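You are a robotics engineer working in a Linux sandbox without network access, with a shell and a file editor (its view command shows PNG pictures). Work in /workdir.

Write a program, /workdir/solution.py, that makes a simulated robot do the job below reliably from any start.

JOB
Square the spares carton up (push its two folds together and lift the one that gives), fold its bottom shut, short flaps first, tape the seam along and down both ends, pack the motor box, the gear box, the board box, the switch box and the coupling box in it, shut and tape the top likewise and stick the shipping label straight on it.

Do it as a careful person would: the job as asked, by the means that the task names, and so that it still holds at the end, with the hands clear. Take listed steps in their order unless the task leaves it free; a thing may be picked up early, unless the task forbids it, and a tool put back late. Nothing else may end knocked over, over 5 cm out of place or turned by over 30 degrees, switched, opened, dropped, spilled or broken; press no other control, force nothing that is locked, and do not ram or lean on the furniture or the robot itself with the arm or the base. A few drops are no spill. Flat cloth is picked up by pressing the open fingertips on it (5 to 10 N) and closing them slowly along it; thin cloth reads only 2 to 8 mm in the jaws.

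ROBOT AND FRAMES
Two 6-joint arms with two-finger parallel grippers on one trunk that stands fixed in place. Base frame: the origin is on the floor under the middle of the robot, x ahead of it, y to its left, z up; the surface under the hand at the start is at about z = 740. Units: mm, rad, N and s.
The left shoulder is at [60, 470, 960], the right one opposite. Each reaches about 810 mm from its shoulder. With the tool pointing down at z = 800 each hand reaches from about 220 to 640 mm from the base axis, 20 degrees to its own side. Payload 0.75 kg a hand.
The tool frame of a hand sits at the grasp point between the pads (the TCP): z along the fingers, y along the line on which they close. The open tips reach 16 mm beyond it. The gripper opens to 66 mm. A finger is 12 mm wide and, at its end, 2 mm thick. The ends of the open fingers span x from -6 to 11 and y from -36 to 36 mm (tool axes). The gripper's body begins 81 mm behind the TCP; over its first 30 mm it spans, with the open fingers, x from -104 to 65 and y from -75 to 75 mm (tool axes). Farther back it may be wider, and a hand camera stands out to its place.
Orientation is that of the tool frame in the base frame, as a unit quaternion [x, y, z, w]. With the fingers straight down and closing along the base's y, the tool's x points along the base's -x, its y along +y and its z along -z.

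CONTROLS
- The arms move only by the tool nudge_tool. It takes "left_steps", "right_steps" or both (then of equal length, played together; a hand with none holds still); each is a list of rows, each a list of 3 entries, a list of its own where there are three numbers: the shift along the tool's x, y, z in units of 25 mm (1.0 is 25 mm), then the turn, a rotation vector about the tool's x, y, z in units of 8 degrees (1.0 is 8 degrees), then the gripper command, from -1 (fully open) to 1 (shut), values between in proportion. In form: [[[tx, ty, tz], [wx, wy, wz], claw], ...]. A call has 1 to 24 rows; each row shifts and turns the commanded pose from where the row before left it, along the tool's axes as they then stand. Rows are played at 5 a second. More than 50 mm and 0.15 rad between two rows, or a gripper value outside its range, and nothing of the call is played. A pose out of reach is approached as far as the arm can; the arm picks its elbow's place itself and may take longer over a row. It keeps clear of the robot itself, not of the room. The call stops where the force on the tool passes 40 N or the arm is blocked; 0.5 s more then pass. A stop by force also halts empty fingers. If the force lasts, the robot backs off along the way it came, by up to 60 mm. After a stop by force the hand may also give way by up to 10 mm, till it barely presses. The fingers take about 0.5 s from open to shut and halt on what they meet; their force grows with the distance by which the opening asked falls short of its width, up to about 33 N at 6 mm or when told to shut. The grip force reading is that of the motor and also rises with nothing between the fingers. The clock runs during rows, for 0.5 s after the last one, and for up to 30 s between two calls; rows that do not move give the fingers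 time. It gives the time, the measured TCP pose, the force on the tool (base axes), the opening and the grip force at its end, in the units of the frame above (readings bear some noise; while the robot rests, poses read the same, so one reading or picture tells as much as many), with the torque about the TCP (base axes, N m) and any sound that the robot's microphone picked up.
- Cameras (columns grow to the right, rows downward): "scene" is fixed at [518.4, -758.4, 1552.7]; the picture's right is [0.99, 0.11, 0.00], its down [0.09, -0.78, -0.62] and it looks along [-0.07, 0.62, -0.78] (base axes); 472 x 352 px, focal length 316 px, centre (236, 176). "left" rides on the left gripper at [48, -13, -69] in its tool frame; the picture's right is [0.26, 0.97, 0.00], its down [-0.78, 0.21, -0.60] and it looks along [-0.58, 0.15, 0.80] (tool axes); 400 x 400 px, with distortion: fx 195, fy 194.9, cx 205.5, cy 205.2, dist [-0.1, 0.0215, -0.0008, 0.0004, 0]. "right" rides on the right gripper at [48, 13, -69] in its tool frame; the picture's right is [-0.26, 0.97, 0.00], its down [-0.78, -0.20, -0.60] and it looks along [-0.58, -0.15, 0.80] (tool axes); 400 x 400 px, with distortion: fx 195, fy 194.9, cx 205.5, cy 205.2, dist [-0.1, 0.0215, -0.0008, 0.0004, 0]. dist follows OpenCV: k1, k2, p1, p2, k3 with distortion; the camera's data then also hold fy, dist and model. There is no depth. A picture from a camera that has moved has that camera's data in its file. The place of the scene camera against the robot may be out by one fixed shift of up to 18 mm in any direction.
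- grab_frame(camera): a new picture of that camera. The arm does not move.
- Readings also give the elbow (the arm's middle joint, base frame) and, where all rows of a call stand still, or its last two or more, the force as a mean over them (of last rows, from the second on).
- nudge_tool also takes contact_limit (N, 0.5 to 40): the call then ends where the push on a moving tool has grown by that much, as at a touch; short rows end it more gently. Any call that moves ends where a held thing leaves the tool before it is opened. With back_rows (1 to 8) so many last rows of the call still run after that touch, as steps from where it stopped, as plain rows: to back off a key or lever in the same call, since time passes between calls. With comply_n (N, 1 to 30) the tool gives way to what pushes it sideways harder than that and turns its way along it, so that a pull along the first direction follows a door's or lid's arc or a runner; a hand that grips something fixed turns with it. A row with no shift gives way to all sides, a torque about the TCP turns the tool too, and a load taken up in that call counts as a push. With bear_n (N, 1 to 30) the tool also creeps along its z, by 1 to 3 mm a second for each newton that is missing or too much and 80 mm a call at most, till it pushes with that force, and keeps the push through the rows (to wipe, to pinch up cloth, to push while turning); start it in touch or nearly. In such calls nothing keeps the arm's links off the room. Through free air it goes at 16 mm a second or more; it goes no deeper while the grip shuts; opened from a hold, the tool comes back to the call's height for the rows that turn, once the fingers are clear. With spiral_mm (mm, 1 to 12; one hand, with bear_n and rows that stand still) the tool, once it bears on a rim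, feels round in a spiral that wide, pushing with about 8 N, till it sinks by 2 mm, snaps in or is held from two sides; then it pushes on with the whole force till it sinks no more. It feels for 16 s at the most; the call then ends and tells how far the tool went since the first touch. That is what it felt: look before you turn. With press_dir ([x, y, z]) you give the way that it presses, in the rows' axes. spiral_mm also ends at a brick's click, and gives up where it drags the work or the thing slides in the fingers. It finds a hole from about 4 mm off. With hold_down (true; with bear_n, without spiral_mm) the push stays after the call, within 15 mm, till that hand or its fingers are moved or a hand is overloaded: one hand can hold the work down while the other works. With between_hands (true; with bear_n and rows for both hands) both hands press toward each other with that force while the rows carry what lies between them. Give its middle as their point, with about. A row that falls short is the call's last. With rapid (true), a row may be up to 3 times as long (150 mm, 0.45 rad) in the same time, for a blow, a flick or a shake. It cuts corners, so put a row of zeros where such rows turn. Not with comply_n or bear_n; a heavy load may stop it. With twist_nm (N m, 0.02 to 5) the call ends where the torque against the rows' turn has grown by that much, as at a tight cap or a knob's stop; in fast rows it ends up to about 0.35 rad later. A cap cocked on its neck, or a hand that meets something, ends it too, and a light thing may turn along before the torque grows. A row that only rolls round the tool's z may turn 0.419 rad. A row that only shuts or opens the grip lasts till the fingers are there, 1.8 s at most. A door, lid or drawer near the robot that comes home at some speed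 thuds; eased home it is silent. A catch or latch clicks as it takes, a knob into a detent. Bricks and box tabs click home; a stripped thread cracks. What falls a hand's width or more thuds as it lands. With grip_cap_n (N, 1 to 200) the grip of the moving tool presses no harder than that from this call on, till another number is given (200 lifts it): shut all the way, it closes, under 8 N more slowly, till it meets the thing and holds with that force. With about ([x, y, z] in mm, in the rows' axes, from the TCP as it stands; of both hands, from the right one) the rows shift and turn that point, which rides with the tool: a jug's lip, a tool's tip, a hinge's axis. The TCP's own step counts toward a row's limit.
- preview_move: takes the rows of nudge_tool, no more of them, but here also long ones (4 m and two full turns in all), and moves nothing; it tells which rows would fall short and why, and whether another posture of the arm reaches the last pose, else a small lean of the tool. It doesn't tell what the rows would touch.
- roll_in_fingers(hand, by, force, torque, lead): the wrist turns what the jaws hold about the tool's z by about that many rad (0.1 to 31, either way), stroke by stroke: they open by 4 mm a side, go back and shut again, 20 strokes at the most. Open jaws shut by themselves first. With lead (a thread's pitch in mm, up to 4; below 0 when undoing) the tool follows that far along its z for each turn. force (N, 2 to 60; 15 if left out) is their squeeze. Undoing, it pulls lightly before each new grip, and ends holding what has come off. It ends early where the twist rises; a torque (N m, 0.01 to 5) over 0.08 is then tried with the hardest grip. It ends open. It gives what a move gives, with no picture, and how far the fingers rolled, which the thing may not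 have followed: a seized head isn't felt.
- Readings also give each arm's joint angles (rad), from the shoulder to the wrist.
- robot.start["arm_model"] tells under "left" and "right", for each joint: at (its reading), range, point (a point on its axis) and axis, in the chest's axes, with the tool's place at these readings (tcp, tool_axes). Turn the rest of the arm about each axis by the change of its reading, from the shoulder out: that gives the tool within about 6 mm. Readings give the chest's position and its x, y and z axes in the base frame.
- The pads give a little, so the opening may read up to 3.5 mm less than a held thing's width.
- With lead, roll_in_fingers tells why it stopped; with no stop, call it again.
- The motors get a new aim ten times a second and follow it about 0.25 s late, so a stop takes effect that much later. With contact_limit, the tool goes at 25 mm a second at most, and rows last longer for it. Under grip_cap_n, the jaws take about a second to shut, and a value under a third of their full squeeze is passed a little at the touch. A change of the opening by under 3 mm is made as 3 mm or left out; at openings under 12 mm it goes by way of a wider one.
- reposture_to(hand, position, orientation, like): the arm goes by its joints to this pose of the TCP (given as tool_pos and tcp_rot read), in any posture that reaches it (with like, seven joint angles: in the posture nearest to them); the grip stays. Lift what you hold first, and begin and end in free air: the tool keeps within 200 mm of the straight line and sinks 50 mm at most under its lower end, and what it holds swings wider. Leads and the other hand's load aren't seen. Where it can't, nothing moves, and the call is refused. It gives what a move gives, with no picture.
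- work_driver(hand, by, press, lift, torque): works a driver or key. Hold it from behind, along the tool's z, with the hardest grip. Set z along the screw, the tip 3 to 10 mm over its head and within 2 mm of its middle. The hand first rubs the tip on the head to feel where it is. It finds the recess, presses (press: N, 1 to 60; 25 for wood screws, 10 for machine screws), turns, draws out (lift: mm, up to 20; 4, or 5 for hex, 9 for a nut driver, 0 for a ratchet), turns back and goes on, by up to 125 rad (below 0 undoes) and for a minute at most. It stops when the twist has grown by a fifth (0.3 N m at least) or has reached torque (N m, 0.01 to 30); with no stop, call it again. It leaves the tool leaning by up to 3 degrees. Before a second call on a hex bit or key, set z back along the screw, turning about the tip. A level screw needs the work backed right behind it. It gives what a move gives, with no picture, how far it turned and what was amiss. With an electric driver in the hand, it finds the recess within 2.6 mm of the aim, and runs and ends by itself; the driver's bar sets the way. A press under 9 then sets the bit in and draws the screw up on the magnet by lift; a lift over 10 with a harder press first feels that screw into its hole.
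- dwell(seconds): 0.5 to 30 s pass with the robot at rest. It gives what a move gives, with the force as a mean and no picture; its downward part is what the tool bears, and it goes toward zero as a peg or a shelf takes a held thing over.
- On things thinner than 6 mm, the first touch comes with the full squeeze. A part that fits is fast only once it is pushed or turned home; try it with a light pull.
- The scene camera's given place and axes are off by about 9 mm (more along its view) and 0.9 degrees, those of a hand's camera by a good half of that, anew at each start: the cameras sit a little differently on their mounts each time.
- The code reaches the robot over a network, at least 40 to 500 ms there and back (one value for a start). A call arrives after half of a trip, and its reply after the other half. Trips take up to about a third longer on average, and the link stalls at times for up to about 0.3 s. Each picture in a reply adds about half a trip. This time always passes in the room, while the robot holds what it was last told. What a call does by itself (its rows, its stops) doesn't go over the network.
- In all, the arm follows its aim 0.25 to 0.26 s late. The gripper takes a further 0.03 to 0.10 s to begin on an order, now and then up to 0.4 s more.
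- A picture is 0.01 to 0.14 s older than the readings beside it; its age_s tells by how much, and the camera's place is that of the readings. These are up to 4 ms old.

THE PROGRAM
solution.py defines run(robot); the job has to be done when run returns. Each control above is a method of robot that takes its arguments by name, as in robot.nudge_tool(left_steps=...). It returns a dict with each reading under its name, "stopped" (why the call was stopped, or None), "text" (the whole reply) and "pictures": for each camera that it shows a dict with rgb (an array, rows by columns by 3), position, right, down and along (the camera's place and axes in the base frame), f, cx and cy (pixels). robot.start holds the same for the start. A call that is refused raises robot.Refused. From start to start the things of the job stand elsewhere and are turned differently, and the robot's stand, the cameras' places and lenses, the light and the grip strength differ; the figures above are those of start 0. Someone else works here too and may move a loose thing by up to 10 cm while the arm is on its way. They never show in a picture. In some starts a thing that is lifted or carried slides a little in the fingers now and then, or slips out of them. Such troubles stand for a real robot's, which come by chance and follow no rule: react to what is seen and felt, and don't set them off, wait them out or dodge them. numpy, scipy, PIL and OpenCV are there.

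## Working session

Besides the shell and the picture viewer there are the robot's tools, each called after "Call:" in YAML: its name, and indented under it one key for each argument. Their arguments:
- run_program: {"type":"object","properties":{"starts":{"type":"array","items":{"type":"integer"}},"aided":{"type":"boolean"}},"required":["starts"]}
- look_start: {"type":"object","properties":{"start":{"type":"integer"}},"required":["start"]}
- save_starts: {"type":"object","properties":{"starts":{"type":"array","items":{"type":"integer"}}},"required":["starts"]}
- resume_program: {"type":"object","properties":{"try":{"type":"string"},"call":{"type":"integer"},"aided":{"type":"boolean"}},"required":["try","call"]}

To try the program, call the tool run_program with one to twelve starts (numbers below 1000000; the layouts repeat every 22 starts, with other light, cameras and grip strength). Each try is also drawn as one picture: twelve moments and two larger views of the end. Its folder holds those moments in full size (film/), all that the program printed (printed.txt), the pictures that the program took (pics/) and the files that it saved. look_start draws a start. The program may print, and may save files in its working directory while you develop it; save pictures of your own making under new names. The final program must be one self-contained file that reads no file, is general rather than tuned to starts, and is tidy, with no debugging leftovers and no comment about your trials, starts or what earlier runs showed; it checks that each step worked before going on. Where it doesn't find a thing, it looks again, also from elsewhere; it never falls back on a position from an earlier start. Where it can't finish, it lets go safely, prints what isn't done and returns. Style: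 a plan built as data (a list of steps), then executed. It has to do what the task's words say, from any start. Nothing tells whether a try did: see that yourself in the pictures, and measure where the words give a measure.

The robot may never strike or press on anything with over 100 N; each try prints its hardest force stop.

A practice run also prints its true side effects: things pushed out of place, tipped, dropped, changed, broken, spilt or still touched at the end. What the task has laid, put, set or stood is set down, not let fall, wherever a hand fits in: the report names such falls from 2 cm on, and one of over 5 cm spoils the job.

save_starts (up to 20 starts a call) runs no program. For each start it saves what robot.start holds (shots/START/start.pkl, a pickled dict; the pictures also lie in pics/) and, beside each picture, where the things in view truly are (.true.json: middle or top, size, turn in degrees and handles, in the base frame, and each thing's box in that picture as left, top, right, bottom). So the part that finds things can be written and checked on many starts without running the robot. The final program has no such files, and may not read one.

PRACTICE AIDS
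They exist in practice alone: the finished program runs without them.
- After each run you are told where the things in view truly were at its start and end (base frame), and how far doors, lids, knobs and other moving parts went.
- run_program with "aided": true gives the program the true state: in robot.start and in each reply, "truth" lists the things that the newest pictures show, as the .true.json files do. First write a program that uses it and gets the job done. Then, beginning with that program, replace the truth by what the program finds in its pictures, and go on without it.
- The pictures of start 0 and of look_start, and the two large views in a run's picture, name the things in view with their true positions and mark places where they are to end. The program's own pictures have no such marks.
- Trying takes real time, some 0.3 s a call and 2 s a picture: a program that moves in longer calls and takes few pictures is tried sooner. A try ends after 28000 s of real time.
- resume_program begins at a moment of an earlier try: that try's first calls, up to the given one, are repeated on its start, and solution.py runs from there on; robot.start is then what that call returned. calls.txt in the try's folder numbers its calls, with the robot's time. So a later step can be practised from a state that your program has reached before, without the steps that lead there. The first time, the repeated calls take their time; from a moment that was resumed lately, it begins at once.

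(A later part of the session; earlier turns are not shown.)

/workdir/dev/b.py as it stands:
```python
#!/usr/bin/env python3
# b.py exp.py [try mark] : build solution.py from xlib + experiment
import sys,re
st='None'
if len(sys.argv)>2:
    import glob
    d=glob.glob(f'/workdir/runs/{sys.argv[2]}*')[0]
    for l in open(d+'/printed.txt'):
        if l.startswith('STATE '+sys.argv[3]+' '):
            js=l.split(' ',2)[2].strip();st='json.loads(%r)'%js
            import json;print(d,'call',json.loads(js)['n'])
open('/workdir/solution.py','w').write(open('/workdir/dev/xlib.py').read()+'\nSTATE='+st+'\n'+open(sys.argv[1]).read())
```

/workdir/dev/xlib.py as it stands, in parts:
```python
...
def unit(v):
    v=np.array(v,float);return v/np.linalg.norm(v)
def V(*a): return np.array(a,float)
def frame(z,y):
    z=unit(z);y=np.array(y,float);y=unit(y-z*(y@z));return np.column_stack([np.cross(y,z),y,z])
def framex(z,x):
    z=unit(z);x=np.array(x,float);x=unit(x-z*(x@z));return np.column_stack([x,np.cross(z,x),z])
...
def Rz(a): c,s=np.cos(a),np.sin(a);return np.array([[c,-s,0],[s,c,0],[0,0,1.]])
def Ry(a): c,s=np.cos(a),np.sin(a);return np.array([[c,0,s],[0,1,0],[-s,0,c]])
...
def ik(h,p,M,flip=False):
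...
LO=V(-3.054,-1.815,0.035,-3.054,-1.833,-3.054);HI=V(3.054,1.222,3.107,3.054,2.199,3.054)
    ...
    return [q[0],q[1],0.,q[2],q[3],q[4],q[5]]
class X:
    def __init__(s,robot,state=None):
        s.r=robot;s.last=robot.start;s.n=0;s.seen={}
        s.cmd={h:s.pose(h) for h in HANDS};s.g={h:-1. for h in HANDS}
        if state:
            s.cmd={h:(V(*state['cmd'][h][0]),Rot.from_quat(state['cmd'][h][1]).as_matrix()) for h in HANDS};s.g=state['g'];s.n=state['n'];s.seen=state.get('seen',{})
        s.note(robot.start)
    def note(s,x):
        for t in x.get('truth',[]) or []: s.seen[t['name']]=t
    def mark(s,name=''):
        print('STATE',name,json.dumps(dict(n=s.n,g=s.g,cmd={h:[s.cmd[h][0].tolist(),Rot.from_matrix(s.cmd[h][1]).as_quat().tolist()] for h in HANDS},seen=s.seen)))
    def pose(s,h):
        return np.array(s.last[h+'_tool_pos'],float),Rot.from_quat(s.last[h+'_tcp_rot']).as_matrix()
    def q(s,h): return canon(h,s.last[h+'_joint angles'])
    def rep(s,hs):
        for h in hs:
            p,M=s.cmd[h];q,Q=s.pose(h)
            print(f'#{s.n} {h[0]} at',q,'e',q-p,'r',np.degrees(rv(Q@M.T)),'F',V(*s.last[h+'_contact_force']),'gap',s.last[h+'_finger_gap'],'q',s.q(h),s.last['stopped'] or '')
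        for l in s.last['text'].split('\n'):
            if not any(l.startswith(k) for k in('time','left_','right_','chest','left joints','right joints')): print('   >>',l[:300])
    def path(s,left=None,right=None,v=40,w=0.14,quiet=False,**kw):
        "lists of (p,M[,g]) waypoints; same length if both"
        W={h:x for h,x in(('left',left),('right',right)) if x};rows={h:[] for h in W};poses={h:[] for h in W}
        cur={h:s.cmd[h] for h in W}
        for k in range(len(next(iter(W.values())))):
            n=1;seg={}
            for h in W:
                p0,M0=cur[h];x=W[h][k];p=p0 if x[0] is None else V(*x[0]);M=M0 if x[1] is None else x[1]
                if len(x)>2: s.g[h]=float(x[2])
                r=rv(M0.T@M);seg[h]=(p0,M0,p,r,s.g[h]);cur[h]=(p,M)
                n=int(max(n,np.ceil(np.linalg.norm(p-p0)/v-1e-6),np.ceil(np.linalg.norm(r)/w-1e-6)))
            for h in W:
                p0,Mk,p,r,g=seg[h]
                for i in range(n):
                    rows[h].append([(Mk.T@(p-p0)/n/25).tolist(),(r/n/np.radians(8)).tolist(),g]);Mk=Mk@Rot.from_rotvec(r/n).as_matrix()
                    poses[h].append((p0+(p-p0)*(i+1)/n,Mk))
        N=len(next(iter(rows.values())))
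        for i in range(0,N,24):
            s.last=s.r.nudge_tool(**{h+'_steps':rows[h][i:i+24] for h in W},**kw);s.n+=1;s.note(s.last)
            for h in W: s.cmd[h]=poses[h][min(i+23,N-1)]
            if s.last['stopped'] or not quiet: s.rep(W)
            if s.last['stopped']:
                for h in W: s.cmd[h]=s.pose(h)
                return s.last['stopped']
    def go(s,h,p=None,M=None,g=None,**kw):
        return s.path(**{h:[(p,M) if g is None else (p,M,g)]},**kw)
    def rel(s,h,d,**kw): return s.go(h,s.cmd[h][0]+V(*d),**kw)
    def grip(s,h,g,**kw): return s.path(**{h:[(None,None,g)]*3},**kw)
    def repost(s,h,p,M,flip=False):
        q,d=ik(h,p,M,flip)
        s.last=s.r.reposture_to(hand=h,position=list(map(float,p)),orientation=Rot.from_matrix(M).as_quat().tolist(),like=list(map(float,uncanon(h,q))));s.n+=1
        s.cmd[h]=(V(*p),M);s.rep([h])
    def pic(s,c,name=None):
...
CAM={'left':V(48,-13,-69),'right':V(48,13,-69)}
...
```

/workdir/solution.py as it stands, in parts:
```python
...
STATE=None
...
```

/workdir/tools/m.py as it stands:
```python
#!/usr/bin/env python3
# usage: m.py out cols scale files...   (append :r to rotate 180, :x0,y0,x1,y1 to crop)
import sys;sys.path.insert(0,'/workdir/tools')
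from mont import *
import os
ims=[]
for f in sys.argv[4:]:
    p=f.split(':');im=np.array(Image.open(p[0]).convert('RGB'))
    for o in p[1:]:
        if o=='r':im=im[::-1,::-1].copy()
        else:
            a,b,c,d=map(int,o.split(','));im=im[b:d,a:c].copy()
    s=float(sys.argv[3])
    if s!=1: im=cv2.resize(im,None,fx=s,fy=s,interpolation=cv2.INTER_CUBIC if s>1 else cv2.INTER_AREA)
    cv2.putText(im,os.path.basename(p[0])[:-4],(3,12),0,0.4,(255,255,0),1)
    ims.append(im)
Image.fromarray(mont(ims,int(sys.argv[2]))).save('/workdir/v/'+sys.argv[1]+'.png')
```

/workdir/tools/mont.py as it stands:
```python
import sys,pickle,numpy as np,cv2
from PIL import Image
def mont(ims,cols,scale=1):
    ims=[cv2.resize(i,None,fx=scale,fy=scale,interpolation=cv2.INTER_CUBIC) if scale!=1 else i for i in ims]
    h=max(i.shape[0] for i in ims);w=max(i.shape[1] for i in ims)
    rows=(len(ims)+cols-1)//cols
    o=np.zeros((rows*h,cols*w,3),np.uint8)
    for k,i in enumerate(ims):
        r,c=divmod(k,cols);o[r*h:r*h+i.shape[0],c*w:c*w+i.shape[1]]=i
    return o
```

View /workdir/v/a.png

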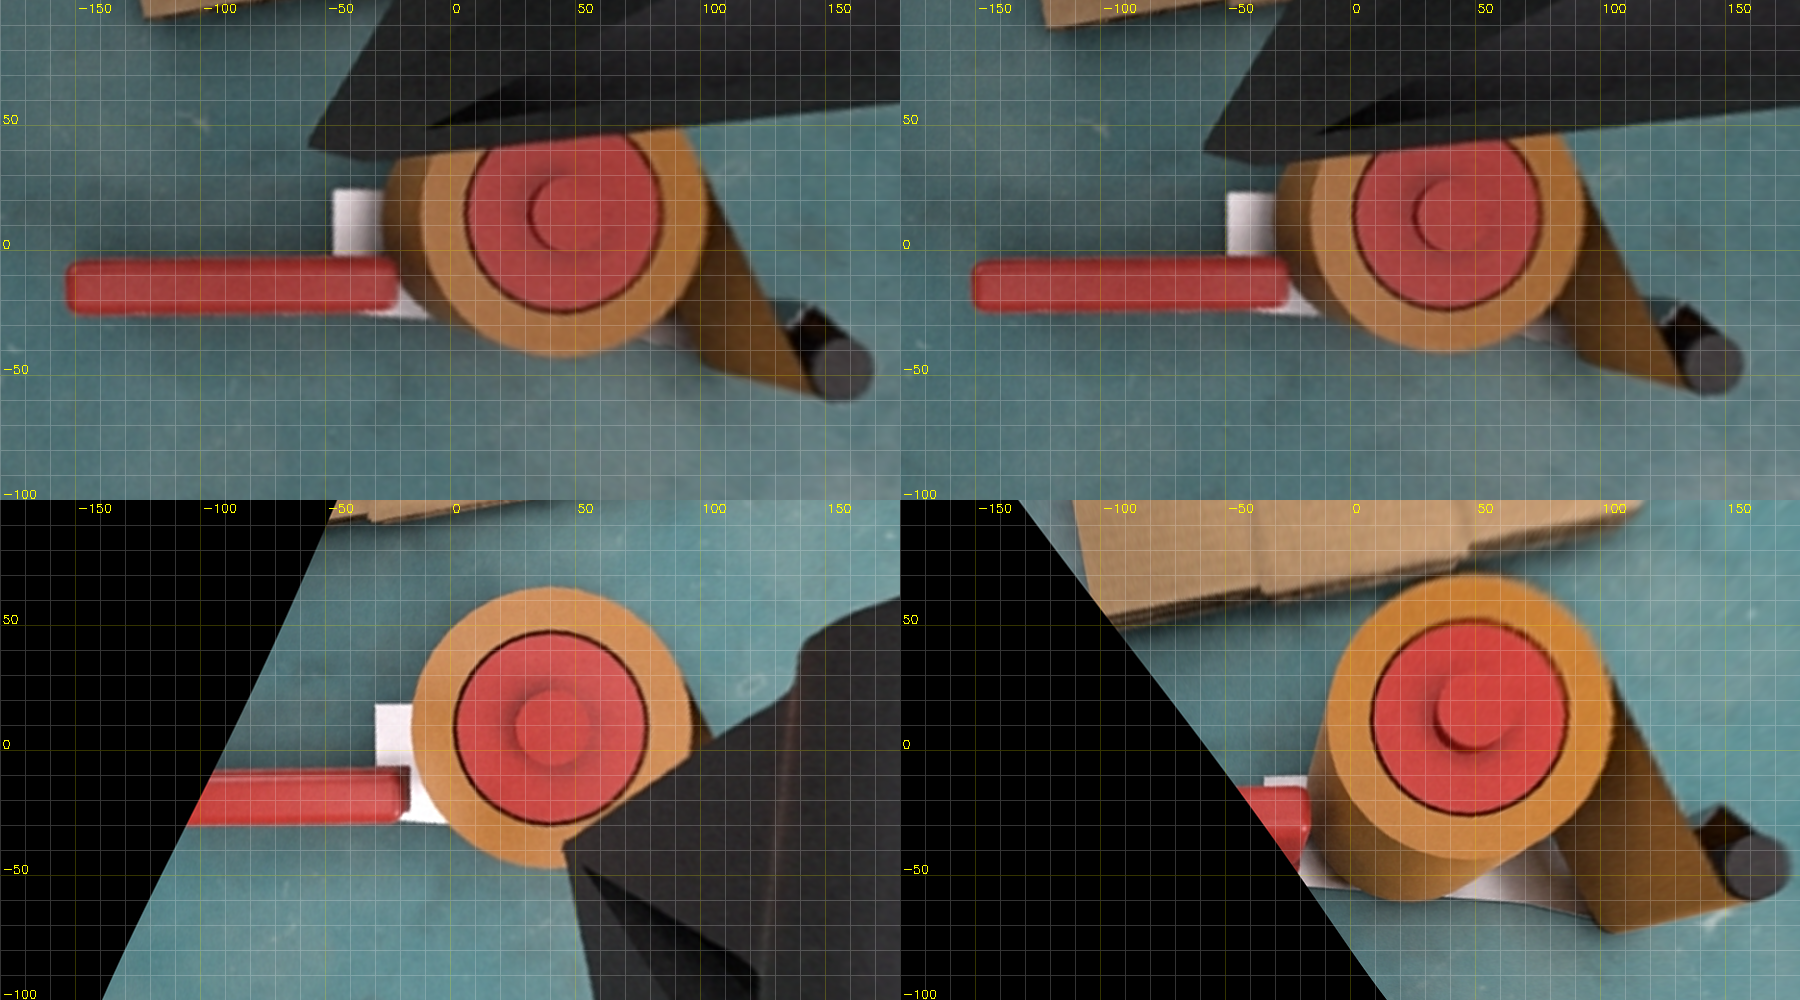

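```bash
cd /workdir; python3 - <<'E'
s=open('dev/xlib.py').read()
s=s.replace("""        N=len(next(iter(rows.values())))
""","""        N=len(next(iter(rows.values())))
        for h in W:
            for p,M in poses[h]:
                d=ik(h,p,M)[1]
                if d>603: print('UNREACHABLE',h,p,d);raise SystemExit
""")
s=s.replace("""            if s.last['stopped']:
""","""            if 'out of reach' in s.last['text']:
                s.rep(W)
                for h in W:
                    if h+' hand out of reach' in s.last['text']: s.cmd[h]=s.pose(h)
            if s.last['stopped']:
""")
s=s.replace("class X:","class Stop(Exception): pass\nclass X:").replace("raise SystemExit","raise Stop")
s+='''
def view(h,target,dist,dirn,q0=None):
    "best tool pose that sees target from about direction dirn (unit vector from target to eye)"
    best=None;dirn=unit(dirn);eye=V(*target)+dirn*dist
    for tilt in(15,25,35):
        for roll in range(0,360,15):
            a=framex(-dirn,[0.01,0.02,-1] if abs(dirn[2])<.9 else [-1,0,0])@Rz(np.radians(roll))
            M=a@Ry(np.radians(tilt));p=eye-M@CAM[h];q,d=ik(h,p,M)
            c=max(0,d-585)*.3+abs(q[3])+.5*abs(q[5])+10*np.sum(np.maximum(0,q-HI+.2)+np.maximum(0,LO+.2-q))+abs(tilt-20)*.02
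            low=min((p+M@V(a_,b_,c_))[2] for a_,b_,c_ in[(0,36,16),(0,-36,16),(65,75,-81),(65,-75,-81),(-104,30,-100),(-104,-30,-100)])
            c+=max(0,760-low)
            if best is None or c<best[0]: best=(c,p,M)
    return best[1],best[2]
def run(robot):
    x=X(robot,STATE)
    try: main(x)
    except Stop: print('stopped')
    except robot.Refused as e: print('REFUSED',e)
    x.mark('end')
'''
open('dev/xlib.py','w').write(s)
E
cat > dev/e2.py <<'E'
def main(x):
    h='right'
    G=Rz(np.radians(10));c=V(524,-646,769)
    M=G@frame([np.sin(.35),0,-np.cos(.35)],[0,1,0]);gp=c+G@V(-50,-17,-2)
    x.go(h,gp+V(0,0,130),M,-1);x.pic(h,'a0');x.go(h,gp+V(0,0,40));x.go(h,gp,v=10);x.pic(h,'a1')
    x.grip(h,1);x.pic(h,'a2');x.rel(h,[0,0,40],v=10);x.pic(h,'a3');print(x.fresh.get('red tape gun'))
    x.rel(h,[0,0,160],v=20);x.pic(h,'a4');print(x.fresh.get('red tape gun'))
    x.mark('held')
    x.go('left',[330,200,1050])
    T=Rz(np.radians(60))
    x.go(h,[340,-150,950],T@M,v=25,w=.08);x.pic(h,'a5');print(x.fresh.get('red tape gun'))
    tip=x.cmd[h][0]+T@G@V(190,-30,0)
    for k,d in enumerate([(0,0,1),(-1,.3,.3),(-.6,1,.2),(0,1,.3),(-1,.4,1.),(-.3,1,1)]):
        p,Mv=view('left',tip,140,d);x.repost('left',p+unit(d)*40,Mv);x.go('left',p);x.pic('left',f'b{k}');x.go('left',p+unit(d)*60,quiet=True)
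    print(x.fresh.get('red tape gun'))
E
dev/b.py dev/e2.py
```

```text
(no output)
```

Call:
run_program:
  starts: [0]
  aided: true

```text
start 0: the program ran to its end; ended at 26 s after 17 calls; force stops 0; side effects: sc gun is still touched; picture: runs/006_start0/film.png
truly, at the start (base frame, mm): spares carton middle [420.0, -255.0, 742.0], turned -71.0 degrees; motor box middle [376.0, -40.0, 763.0], turned -94.0 degrees; spares carton inside top [378.0, -269.0, 828.0], turned -71.0 degrees; gear box middle [441.0, 102.0, 756.0], turned 21.0 degrees; board box middle [501.0, -26.0, 751.0], turned -78.0 degrees; switch box middle [379.0, 196.0, 753.0], turned 48.0 degrees; coupling box middle [593.0, -156.0, 755.0], turned 106.0 degrees; shipping label middle [557.0, 163.0, 815.0], turned -75.0 degrees; spares carton left bottom flap middle [323.0, -251.0, 749.0], turned to 0.0 degrees (shut 90.0, open 0.0); spares carton left wall middle [408.0, -221.0, 749.0], turned to 2.0 degrees (shut 90.0, open 0.0); spares carton front bottom flap middle [331.0, -286.0, 742.0], turned to 0.0 degrees (shut 90.0, open 0.0); spares carton left top flap middle [493.0, -192.0, 749.0], turned to 0.0 degrees (shut 90.0, open 0.0); spares carton front top flap middle [508.0, -223.0, 742.0], turned to 0.0 degrees (shut 90.0, open 0.0); spares carton back bottom flap middle [388.0, -446.0, 752.0], turned to 0.0 degrees (shut 90.0, open 0.0); spares carton back wall middle [476.0, -415.0, 752.0], turned to 178.0 degrees (shut 90.0, open 0.0); label feeder middle [582.0, 169.0, 777.0], turned -75.0 degrees
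truly, at the end (base frame, mm): motor box middle [376.0, -40.0, 763.0], turned -94.0 degrees; spares carton inside top [378.0, -269.0, 828.0], turned -71.0 degrees; gear box middle [441.0, 102.0, 756.0], turned 21.0 degrees; board box middle [501.0, -26.0, 751.0], turned -78.0 degrees; switch box middle [379.0, 196.0, 753.0], turned 48.0 degrees; coupling box middle [593.0, -156.0, 755.0], turned 106.0 degrees; shipping label middle [557.0, 163.0, 815.0], turned -75.0 degrees; red tape gun middle [339.0, -97.0, 930.0], turned 69.0 degrees; spares carton left wall middle [408.0, -221.0, 749.0], turned to 2.0 degrees (shut 90.0, open 0.0); spares carton left bottom flap middle [323.0, -251.0, 749.0], turned to 0.0 degrees (shut 90.0, open 0.0); spares carton front bottom flap middle [331.0, -286.0, 742.0], turned to 0.0 degrees (shut 90.0, open 0.0); spares carton left top flap middle [493.0, -192.0, 749.0], turned to 0.0 degrees (shut 90.0, open 0.0); spares carton front top flap middle [508.0, -223.0, 742.0], turned to 0.0 degrees (shut 90.0, open 0.0); label feeder middle [582.0, 169.0, 777.0], turned -75.0 degrees; spares carton back wall middle [476.0, -415.0, 752.0], turned to 178.0 degrees (shut 90.0, open 0.0); spares carton back bottom flap middle [388.0, -446.0, 752.0], turned to 0.0 degrees (shut 90.0, open 0.0)
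truly, parts that move: spares carton left bottom flap turns from 90 (shut) to 0 (open) degrees: 0 at the start, 0 to 0 on the way, 0 at the end; spares carton left wall turns from 90 (shut) to 0 (open) degrees: 2 at the start, 2 to 2 on the way, 2 at the end; spares carton front bottom flap turns from 90 (shut) to 0 (open) degrees: 0 at the start, 0 to 0 on the way, 0 at the end; spares carton left top flap turns from 90 (shut) to 0 (open) degrees: 0 at the start, 0 to 0 on the way, 0 at the end; spares carton front top flap turns from 90 (shut) to 0 (open) degrees: 0 at the start, 0 to 0 on the way, 0 at the end; spares carton back bottom flap turns from 90 (shut) to 0 (open) degrees: 0 at the start, 0 to 0 on the way, 0 at the end; spares carton back wall turns from 90 (shut) to 0 (open) degrees: 178 at the start, 178 to 178 on the way, 178 at the end; spares carton back top flap turns from 90 (shut) to 0 (open) degrees: 0 at the start, 0 to 0 on the way, 0 at the end
, "moves": "turns", "axis": [-0.33, 0.94, 0.0], "pivot": [372.0, -271.0, 742.0], "now": 0.0, "shut_open": [90.0, 0.0]}, "spares carton left top flap": {"name": "spares carton left top flap", "centre": [493.0, -192.0, 749.0], "handles": [[526.0, -180.0, 749.0]], "moves": "turns", "axis": [-0.33, 0.94, -0.03], "pivot": [452.0, -206.0, 749.0], "now": 0.0, "shut_open": [90.0, 0.0]}, "spares carton front top flap": {"name": "spares carton front top flap", "centre": [508.0, -223.0, 742.0], "handles": [[541.0, -212.0, 742.0]], "moves": "turns", "axis": [0.33, -0.94, 0.0], "pivot": [467.0, -238.0, 742.0], "now": 0.0, "shut_open": [90.0, 0.0]}, "spares carton back bottom flap": {"name": "spares carton back bottom flap", "centre": [388.0, -446.0, 752.0], "handles": [[368.0, -494.0, 752.0]], "moves": "turns", "axis":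 [0.33, -0.94, 0.0], "pivot": [428.0, -432.0, 752.0], "now": 0.0, "shut_open": [90.0, 0.0]}, "spares carton back wall": {"name": "spares carton back wall", "centre": [476.0, -415.0, 752.0], "moves": "turns", "axis": [-0.94, -0.33, 0.0], "pivot": [516.0, -528.0, 750.0], "now": 178.0, "shut_open": [90.0, 0.0]}, "label feeder": {"name": "label feeder", "centre": [582.0, 169.0, 777.0], "size": [120.0, 118.0, 75.0], "yaw": -75.0, "tilt": 0, "foot_top_z": [740.0, 815.0]}, "red tape gun": {"name": "red tape gun", "centre": [339.0, -97.0, 930.0], "size": [307.0, 125.0, 58.0], "yaw": 69.0, "tilt": 19, "foot_top_z": [852.0, 1009.0], "handles": [[324.0, -186.0, 961.0]]}, "spares carton back top flap": {"name": "spares carton back top flap", "centre": [565.0, -384.0, 752.0], "handles": [[597.0, -372.0, 752.0]], "moves": "turns", "axis": [-0.33, 0.94, 0.0], "pivot": [524.0, -398.0, 752.0], "now": 0.0, "shut_open": [90.0, 0.0]}, "spares carton right bottom flap": {"name": "spares carton right bottom flap", "centre": [403.0, -478.0, 745.0], "handles": [[361.0, -464.0, 744.0]], "moves": "turns", "axis": [-0.33, 0.94, -0.03], "pivot": [444.0, -464.0, 745.0], "now": -0.0, "shut_open": [90.0, 0.0]}, "spares carton right wall": {"name": "spares carton right wall", "centre": [488.0, -448.0, 745.0], "moves": "turns", "axis": [-0.94, -0.33, 0.0], "pivot": [460.0, -368.0, 743.0], "now": 2.0, "shut_open": [90.0, 0.0]}, "spares carton right top flap": {"name": "spares carton right top flap", "centre": [573.0, -418.0, 745.0], "handles": [[605.0, -407.0, 745.0]], "moves": "turns", "axis": [0.33, -0.94, 0.03], "pivot": [532.0, -432.0, 745.0], "now": -0.0, "shut_open": [90.0, 0.0]}}}
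```

```bash
cd /workdir; dev/p 006; python3 - <<'E'
s=open('dev/xlib.py').read()
s=s.replace("HANDS=(","""_LOG=[]
def print(*a): _LOG.append(' '.join(str(x) for x in a))
HANDS=(""",1)
s=s.replace("    x.mark('end')\n","""    except Exception:
        import traceback;print(traceback.format_exc())
    x.mark('end');open('log.txt','w').write('\\n'.join(_LOG)+'\\n')
""")
open('dev/xlib.py','w').write(s)
E
sed -i 's/printed.txt/log.txt/' dev/p dev/b.py; cp runs/006_start0/printed.txt runs/006_start0/log.txt; P=runs/006_start0; tools/m.py a 3 1 $P/a?.png
```

```text
/workdir/runs/006_start0
#1 r at [ 473.3 -665.7  891. ] e [-4.4  5.7 -6. ] r [ 1.1  0.6 -0. ] F [-7.7  6.  -0.5] gap 66.1 q [-0.5  0.3  1.8  0.3  0.8 -0.9] 
#3 r at [ 478.4 -668.1  807.6] e [0.7 3.3 0.6] r [ 1.  -0.2 -0.3] F [ 1.7 -1.6  3.9] gap 66.1 q [-0.5  0.5  1.8  0.4  0.6 -1.1] 
#4 r at [ 478.7 -668.5  766.1] e [ 1.   2.9 -0.9] r [ 1.1 -0.2 -0.4] F [-0.1 -0.4  3.8] gap 66.1 q [-0.5  0.6  1.8  0.5  0.5 -1.1] 
#6 r at [ 478.6 -668.8  765.6] e [ 0.9  2.6 -1.4] r [ 1.  -0.3 -0.2] F [-2.9 -0.5  2.8] gap 21.6 q [-0.5  0.6  1.8  0.5  0.5 -1.1] 
#8 r at [ 472.6 -664.4  790.1] e [ -5.1   7.  -16.9] r [1.9 1.6 0.4] F [ 6.3 -4.3 -9.6] gap 21.8 q [-0.5  0.5  1.8  0.4  0.6 -1.1] 
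{'name': 'red tape gun', 'centre': [519.0, -639.0, 787.0], 'size': [307.0, 125.0, 58.0], 'yaw': 10.0, 'tilt': 7, 'foot_top_z': [739.0, 836.0], 'handles': [[431.0, -672.0, 799.0]]}
#10 r at [ 472.7 -664.3  944.1] e [ -5.    7.1 -22.9] r [2.2 2.5 0.6] F [  0.6   0.4 -10.6] gap 21.6 q [-0.5  0.2  1.7  0.3  1.  -0.8] 
{'name': 'red tape gun', 'centre': [519.0, -640.0, 930.0], 'size': [307.0, 125.0, 58.0], 'yaw': 10.0, 'tilt': 20, 'foot_top_z': [849.0, 1012.0], 'handles': [[435.0, -672.0, 962.0]]}
#12 l at [ 331.5  198.  1050.1] e [ 1.5 -2.   0.1] r [-0.5  0.2  0.2] F [ 8.2 -8.1  2.5] gap 66.1 q [-0.8  0.1  1.5 -0.   1.6 -0.8] 
#13 r at [ 337.4 -154.7  943.5] e [-2.6 -4.7 -6.5] r [-1.   0.5  0.4] F [-6.4 -7.7 -5.8] gap 21.6 q [ 0.8  0.1  1.9  0.2  0.9 -0.5] 
{'name': 'red tape gun', 'centre': [338.0, -97.0, 930.0], 'size': [307.0, 125.0, 58.0], 'yaw': 69.0, 'tilt': 19, 'foot_top_z': [851.0, 1008.0], 'handles': [[323.0, -186.0, 960.0]]}
#15 l at [ 426.    48.5 1040.5] e [ -2.   -0.7 -10.4] r [ 1.   1.  -0.5] F [-13.4  12.7  -6.1] gap 66.1 q [-0.8  0.8  0.4 -0.2  1.8 -2.1] 
#16 l at [427.2  46.4 990.5] e [ -0.8  -2.8 -20.4] r [ 1.5  1.8 -0. ] F [ 14.9 -15.5   3.4] gap 66.1 q [-0.8  0.7  0.7 -0.2  1.6 -2.1] 
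UNREACHABLE left [ 428.    49.2 1070.9] 612.6309383878763
stopped
```

View /workdir/v/a.png

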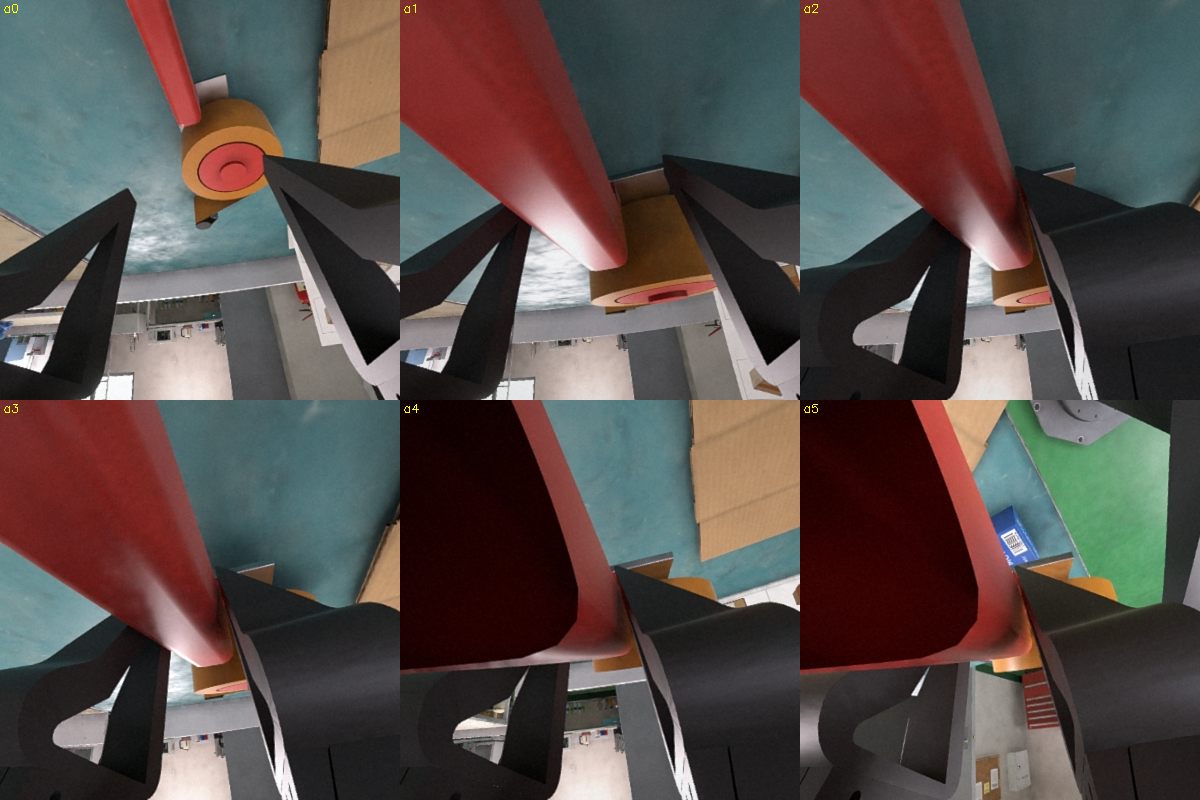

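```bash
cd /workdir; cat > dev/e3.py <<'E'
def gunpose(t,M):
    pass
def main(x):
    h='right'
    G=Rz(np.radians(10));c=V(524,-646,769)
    M=G@frame([np.sin(.35),0,-np.cos(.35)],[0,1,0])
    x.go('left',[330,300,1050])
    T=Rz(np.radians(80))
    M2=T@G@Ry(np.radians(-22))@G.T@M
    x.go(h,[360,-90,950],M2,v=25,w=.08);x.pic(h,'a5');t=x.fresh.get('red tape gun');print(t)
    tip=V(*t['centre'])+T@G@V(135,-40,0)
    for k,d in enumerate([(0,0.1,1),(-1,.5,.3),(-.5,1,.2),(0.3,1,.3),(-1,.4,1.),(-1,0,.5),(1,.6,.6)]):
        p,Mv=view('left',tip,125,d)
        try:
            x.repost('left',p+V(0,20,0),Mv);x.go('left',p);x.pic('left',f'b{k}');x.go('left',p+V(-10,60,30),quiet=True)
        except Exception as e: print(k,repr(e))
    print(x.fresh.get('red tape gun'))
E
dev/b.py dev/e3.py 006 held
```

```text
/workdir/runs/006_start0 call 11
```

Call:
resume_program:
  try: "006_start0"
  call: 11
  aided: true

```text
start 0: the program ran to its end; ended at 59 s after 31 calls; force stops 0; side effects: sc gun is still touched; picture: runs/007_start0/film.png
truly, at the start (base frame, mm): spares carton middle [420.0, -255.0, 742.0], turned -71.0 degrees; motor box middle [376.0, -40.0, 763.0], turned -94.0 degrees; spares carton inside top [378.0, -269.0, 828.0], turned -71.0 degrees; gear box middle [441.0, 102.0, 756.0], turned 21.0 degrees; board box middle [501.0, -26.0, 751.0], turned -78.0 degrees; switch box middle [379.0, 196.0, 753.0], turned 48.0 degrees; coupling box middle [593.0, -156.0, 755.0], turned 106.0 degrees; shipping label middle [557.0, 163.0, 815.0], turned -75.0 degrees; spares carton left bottom flap middle [323.0, -251.0, 749.0], turned to 0.0 degrees (shut 90.0, open 0.0); spares carton left wall middle [408.0, -221.0, 749.0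], turned to 2.0 degrees (shut 90.0, open 0.0); spares carton front bottom flap middle [331.0, -286.0, 742.0], turned to 0.0 degrees (shut 90.0, open 0.0); spares carton left top flap middle [493.0, -192.0, 749.0], turned to 0.0 degrees (shut 90.0, open 0.0); spares carton front top flap middle [508.0, -223.0, 742.0], turned to 0.0 degrees (shut 90.0, open 0.0); spares carton back bottom flap middle [388.0, -446.0, 752.0], turned to 0.0 degrees (shut 90.0, open 0.0); spares carton back wall middle [476.0, -415.0, 752.0], turned to 178.0 degrees (shut 90.0, open 0.0); label feeder middle [582.0, 169.0, 777.0], turned -75.0 degrees
truly, at the end (base frame, mm): spares carton middle [420.0, -255.0, 742.0], turned -71.0 degrees; motor box middle [376.0, -40.0, 763.0], turned -94.0 degrees; spares carton inside top [378.0, -269.0, 828.0], turned -71.0 degrees; gear box middle [441.0, 102.0, 756.0], turned 21.0 degrees; board box middle [501.0, -26.0, 751.0], turned -78.0 degrees; switch box middle [379.0, 196.0, 753.0], turned 48.0 degrees; coupling box middle [593.0, -156.0, 755.0], turned 106.0 degrees; shipping label middle [557.0, 163.0, 815.0], turned -75.0 degrees; red tape gun middle [339.0, -37.0, 945.0], turned 90.0 degrees; spares carton left wall middle [408.0, -221.0, 749.0], turned to 2.0 degrees (shut 90.0, open 0.0); spares carton left bottom flap middle [323.0, -251.0, 749.0], turned to 0.0 degrees (shut 90.0, open 0.0); spares carton left top flap middle [493.0, -192.0, 749.0], turned to 0.0 degrees (shut 90.0, open 0.0); spares carton front bottom flap middle [331.0, -286.0, 742.0], turned to 0.0 degrees (shut 90.0, open 0.0); label feeder middle [582.0, 169.0, 777.0], turned -75.0 degrees; spares carton front top flap middle [508.0, -223.0, 742.0], turned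 to 0.0 degrees (shut 90.0, open 0.0); spares carton back wall middle [476.0, -415.0, 752.0], turned to 178.0 degrees (shut 90.0, open 0.0)
truly, parts that move: spares carton left bottom flap turns from 90 (shut) to 0 (open) degrees: 0 at the start, 0 to 0 on the way, 0 at the end; spares carton left wall turns from 90 (shut) to 0 (open) degrees: 2 at the start, 2 to 2 on the way, 2 at the end; spares carton front bottom flap turns from 90 (shut) to 0 (open) degrees: 0 at the start, 0 to 0 on the way, 0 at the end; spares carton left top flap turns from 90 (shut) to 0 (open) degrees: 0 at the start, 0 to 0 on the way, 0 at the end; spares carton front top flap turns from 90 (shut) to 0 (open) degrees: 0 at the start, 0 to 0 on the way, 0 at the end; spares carton back bottom flap turns from 90 (shut) to 0 (open) degrees: 0 at the start, 0 to 0 on the way, 0 at the end; spares carton back wall turns from 90 (shut) to 0 (open) degrees: 178 at the start, 178 to 178 on the way, 178 at the end; spares carton back top flap turns from 90 (shut) to 0 (open) degrees: 0 at the start, 0 to 0 on the way, 0 at the end
```

```bash
cd /workdir; dev/p 007 200| grep -v "^#.* l at"; P=runs/007_start0; tools/m.py a 3 1.5 $P/b?.png
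```

```text
/workdir/runs/007_start0
#13 r at [356.6 -93.1 942.2] e [-3.4 -3.1 -7.8] r [-1.3  0.3  0.5] F [-9.1 -6.1 -4. ] gap 21.6 q [ 0.7  0.2  1.9  0.8  0.8 -1.4] 
{'name': 'red tape gun', 'centre': [337.0, -38.0, 946.0], 'size': [307.0, 125.0, 58.0], 'yaw': 90.0, 'tilt': 2, 'foot_top_z': [911.0, 981.0], 'handles': [[354.0, -131.0, 943.0]]}
{'name': 'red tape gun', 'centre': [339.0, -37.0, 944.0], 'size': [307.0, 125.0, 58.0], 'yaw': 90.0, 'tilt': 2, 'foot_top_z': [909.0, 979.0], 'handles': [[356.0, -131.0, 942.0]]}
```

View /workdir/v/a.png

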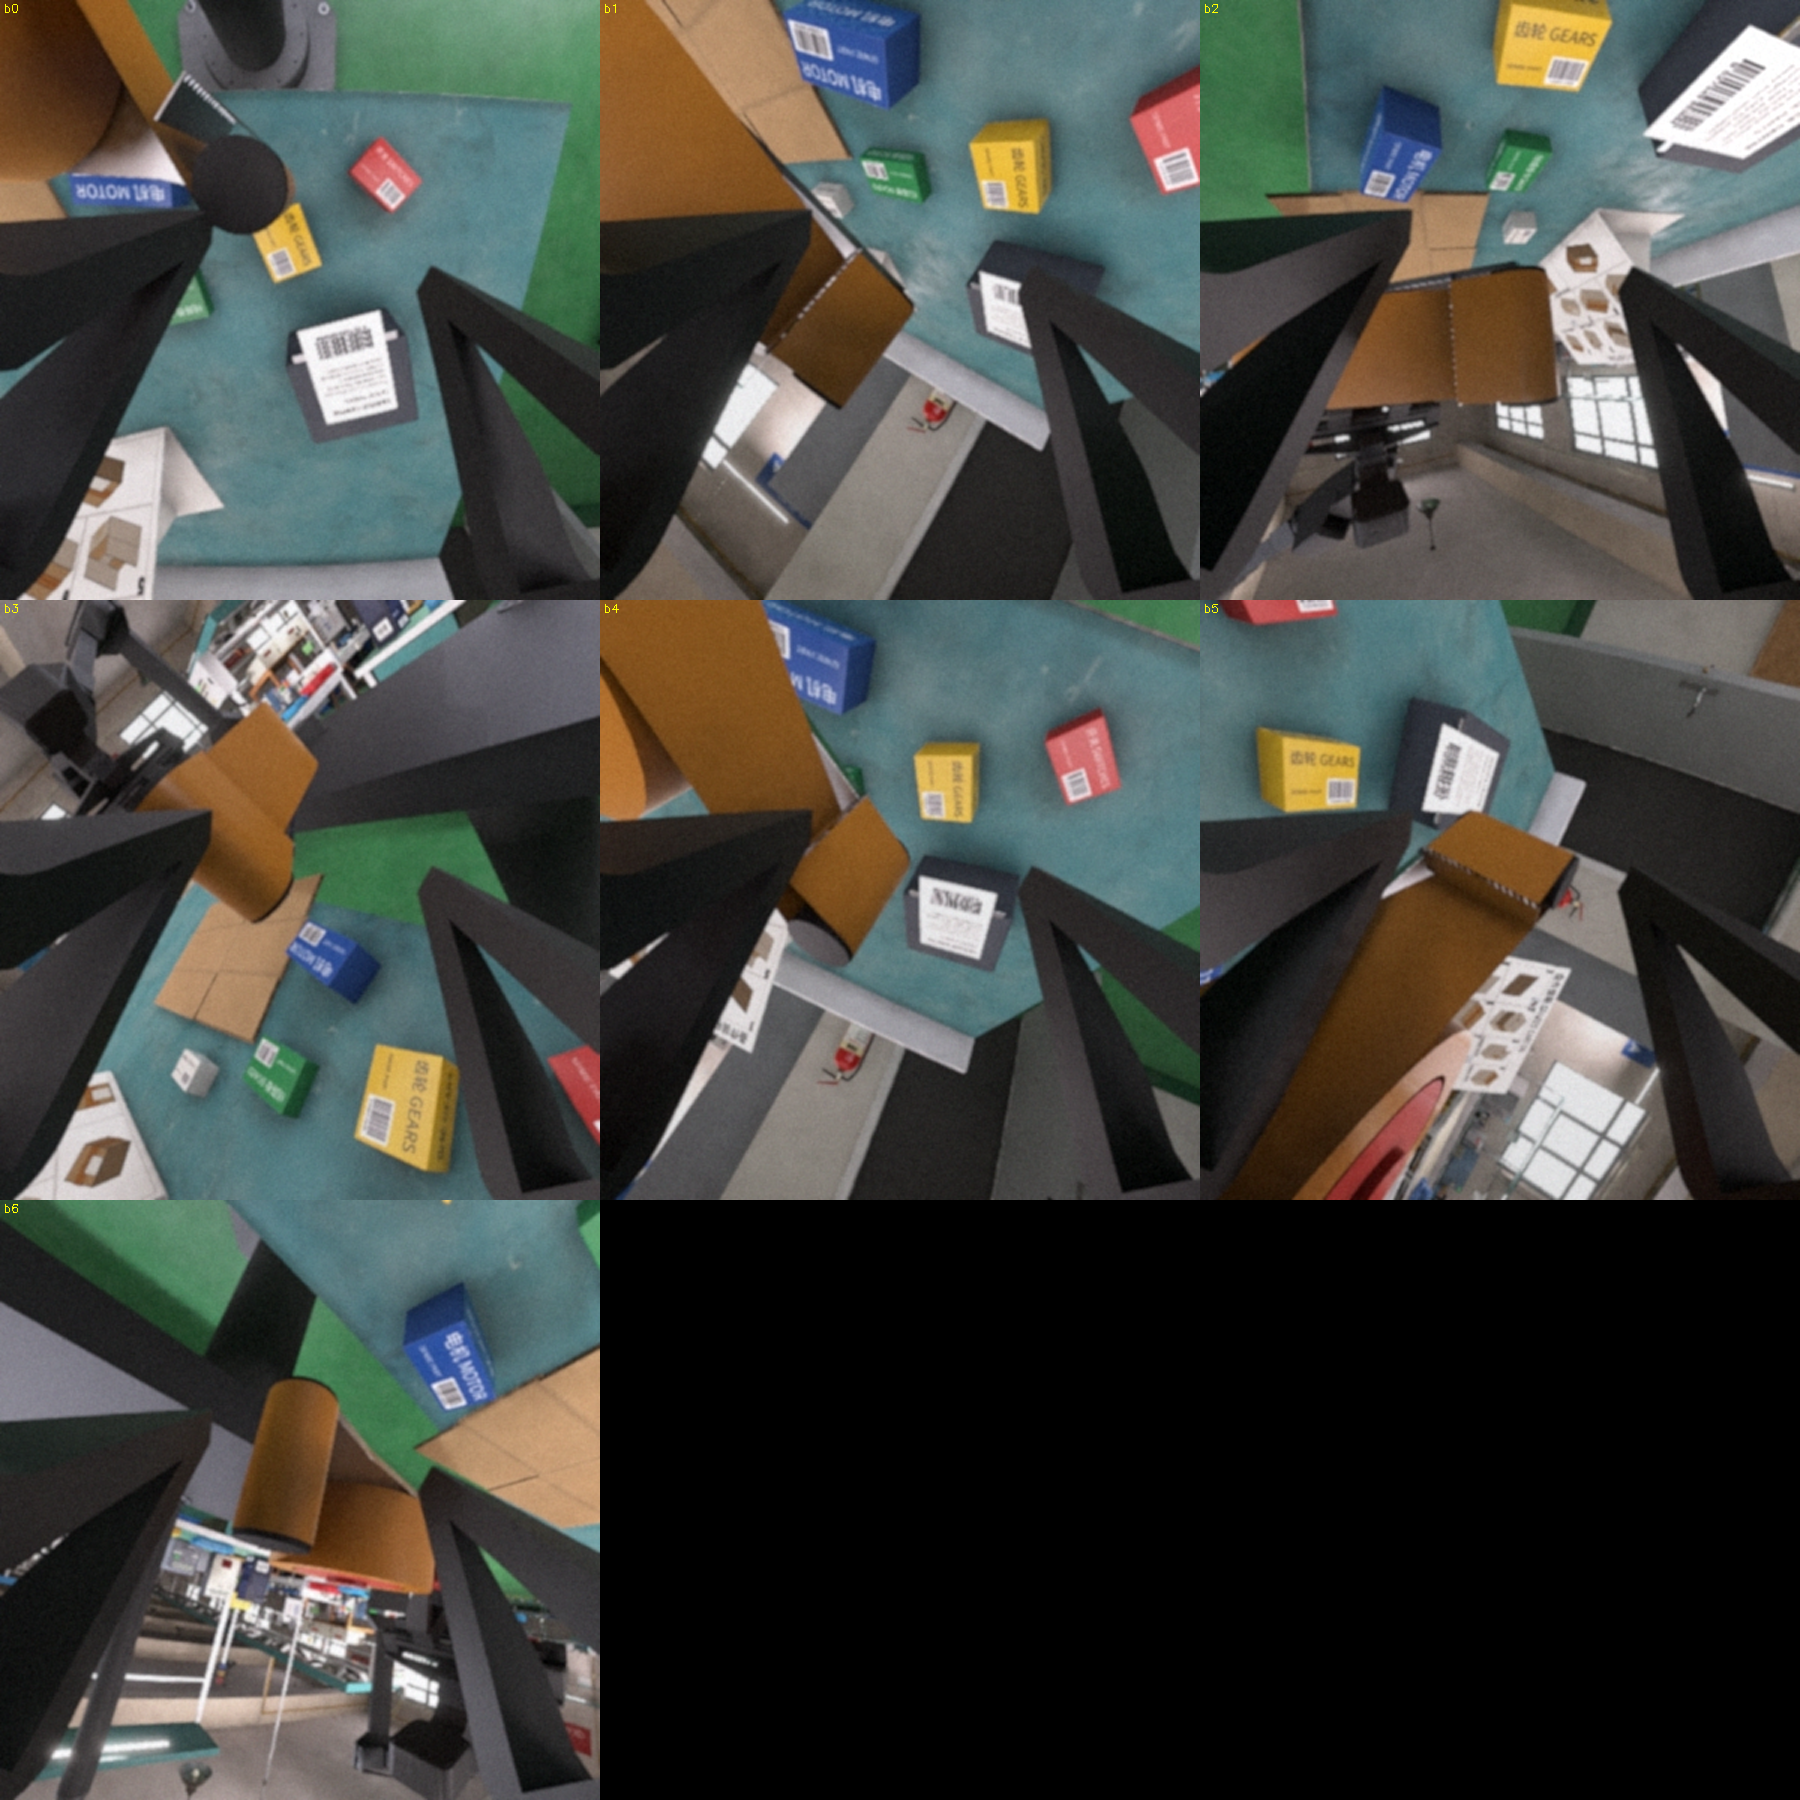

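Call:
save_starts:
  starts: [40,41,42,43,44,45,46,47,48,49,50,51,52,53,54,55,56,57,58,59]

```text
shots/40: start.pkl, pics/000_scene.true.json, pics/000_right.true.json, pics/000_left.true.json
shots/41: start.pkl, pics/000_scene.true.json, pics/000_right.true.json, pics/000_left.true.json
shots/42: start.pkl, pics/000_scene.true.json, pics/000_right.true.json, pics/000_left.true.json
shots/43: start.pkl, pics/000_scene.true.json, pics/000_right.true.json, pics/000_left.true.json
shots/44: start.pkl, pics/000_scene.true.json, pics/000_right.true.json, pics/000_left.true.json
shots/45: start.pkl, pics/000_scene.true.json, pics/000_right.true.json, pics/000_left.true.json
shots/46: start.pkl, pics/000_scene.true.json, pics/000_right.true.json, pics/000_left.true.json
shots/47: start.pkl, pics/000_scene.true.json, pics/000_right.true.json, pics/000_left.true.json
shots/48: start.pkl, pics/000_scene.true.json, pics/000_right.true.json, pics/000_left.true.json
shots/49: start.pkl, pics/000_scene.true.json, pics/000_right.true.json, pics/000_left.true.json
shots/50: start.pkl, pics/000_scene.true.json, pics/000_right.true.json, pics/000_left.true.json
shots/51: start.pkl, pics/000_scene.true.json, pics/000_right.true.json, pics/000_left.true.json
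shots/52: start.pkl, pics/000_scene.true.json, pics/000_right.true.json, pics/000_left.true.json
shots/53: start.pkl, pics/000_scene.true.json, pics/000_right.true.json, pics/000_left.true.json
shots/54: start.pkl, pics/000_scene.true.json, pics/000_right.true.json, pics/000_left.true.json
shots/55: start.pkl, pics/000_scene.true.json, pics/000_right.true.json, pics/000_left.true.json
shots/56: start.pkl, pics/000_scene.true.json, pics/000_right.true.json, pics/000_left.true.json
shots/57: start.pkl, pics/000_scene.true.json, pics/000_right.true.json, pics/000_left.true.json
shots/58: start.pkl, pics/000_scene.true.json, pics/000_right.true.json, pics/000_left.true.json
shots/59: start.pkl, pics/000_scene.true.json, pics/000_right.true.json, pics/000_left.true.json
```

Call:
save_starts:
  starts: [60,61,62,63,64,65,66,67,68,69,70,71,72,73,74,75,76,77,78,79]

```text
shots/60: start.pkl, pics/000_scene.true.json, pics/000_right.true.json, pics/000_left.true.json
shots/61: start.pkl, pics/000_scene.true.json, pics/000_right.true.json, pics/000_left.true.json
shots/62: start.pkl, pics/000_scene.true.json, pics/000_right.true.json, pics/000_left.true.json
shots/63: start.pkl, pics/000_scene.true.json, pics/000_right.true.json, pics/000_left.true.json
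shots/64: start.pkl, pics/000_scene.true.json, pics/000_right.true.json, pics/000_left.true.json
shots/65: start.pkl, pics/000_scene.true.json, pics/000_right.true.json, pics/000_left.true.json
shots/66: start.pkl, pics/000_scene.true.json, pics/000_right.true.json, pics/000_left.true.json
shots/67: start.pkl, pics/000_scene.true.json, pics/000_right.true.json, pics/000_left.true.json
shots/68: start.pkl, pics/000_scene.true.json, pics/000_right.true.json, pics/000_left.true.json
shots/69: start.pkl, pics/000_scene.true.json, pics/000_right.true.json, pics/000_left.true.json
shots/70: start.pkl, pics/000_scene.true.json, pics/000_right.true.json, pics/000_left.true.json
shots/71: start.pkl, pics/000_scene.true.json, pics/000_right.true.json, pics/000_left.true.json
shots/72: start.pkl, pics/000_scene.true.json, pics/000_right.true.json, pics/000_left.true.json
shots/73: start.pkl, pics/000_scene.true.json, pics/000_right.true.json, pics/000_left.true.json
shots/74: start.pkl, pics/000_scene.true.json, pics/000_right.true.json, pics/000_left.true.json
shots/75: start.pkl, pics/000_scene.true.json, pics/000_right.true.json, pics/000_left.true.json
shots/76: start.pkl, pics/000_scene.true.json, pics/000_right.true.json, pics/000_left.true.json
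shots/77: start.pkl, pics/000_scene.true.json, pics/000_right.true.json, pics/000_left.true.json
shots/78: start.pkl, pics/000_scene.true.json, pics/000_right.true.json, pics/000_left.true.json
shots/79: start.pkl, pics/000_scene.true.json, pics/000_right.true.json, pics/000_left.true.json
```

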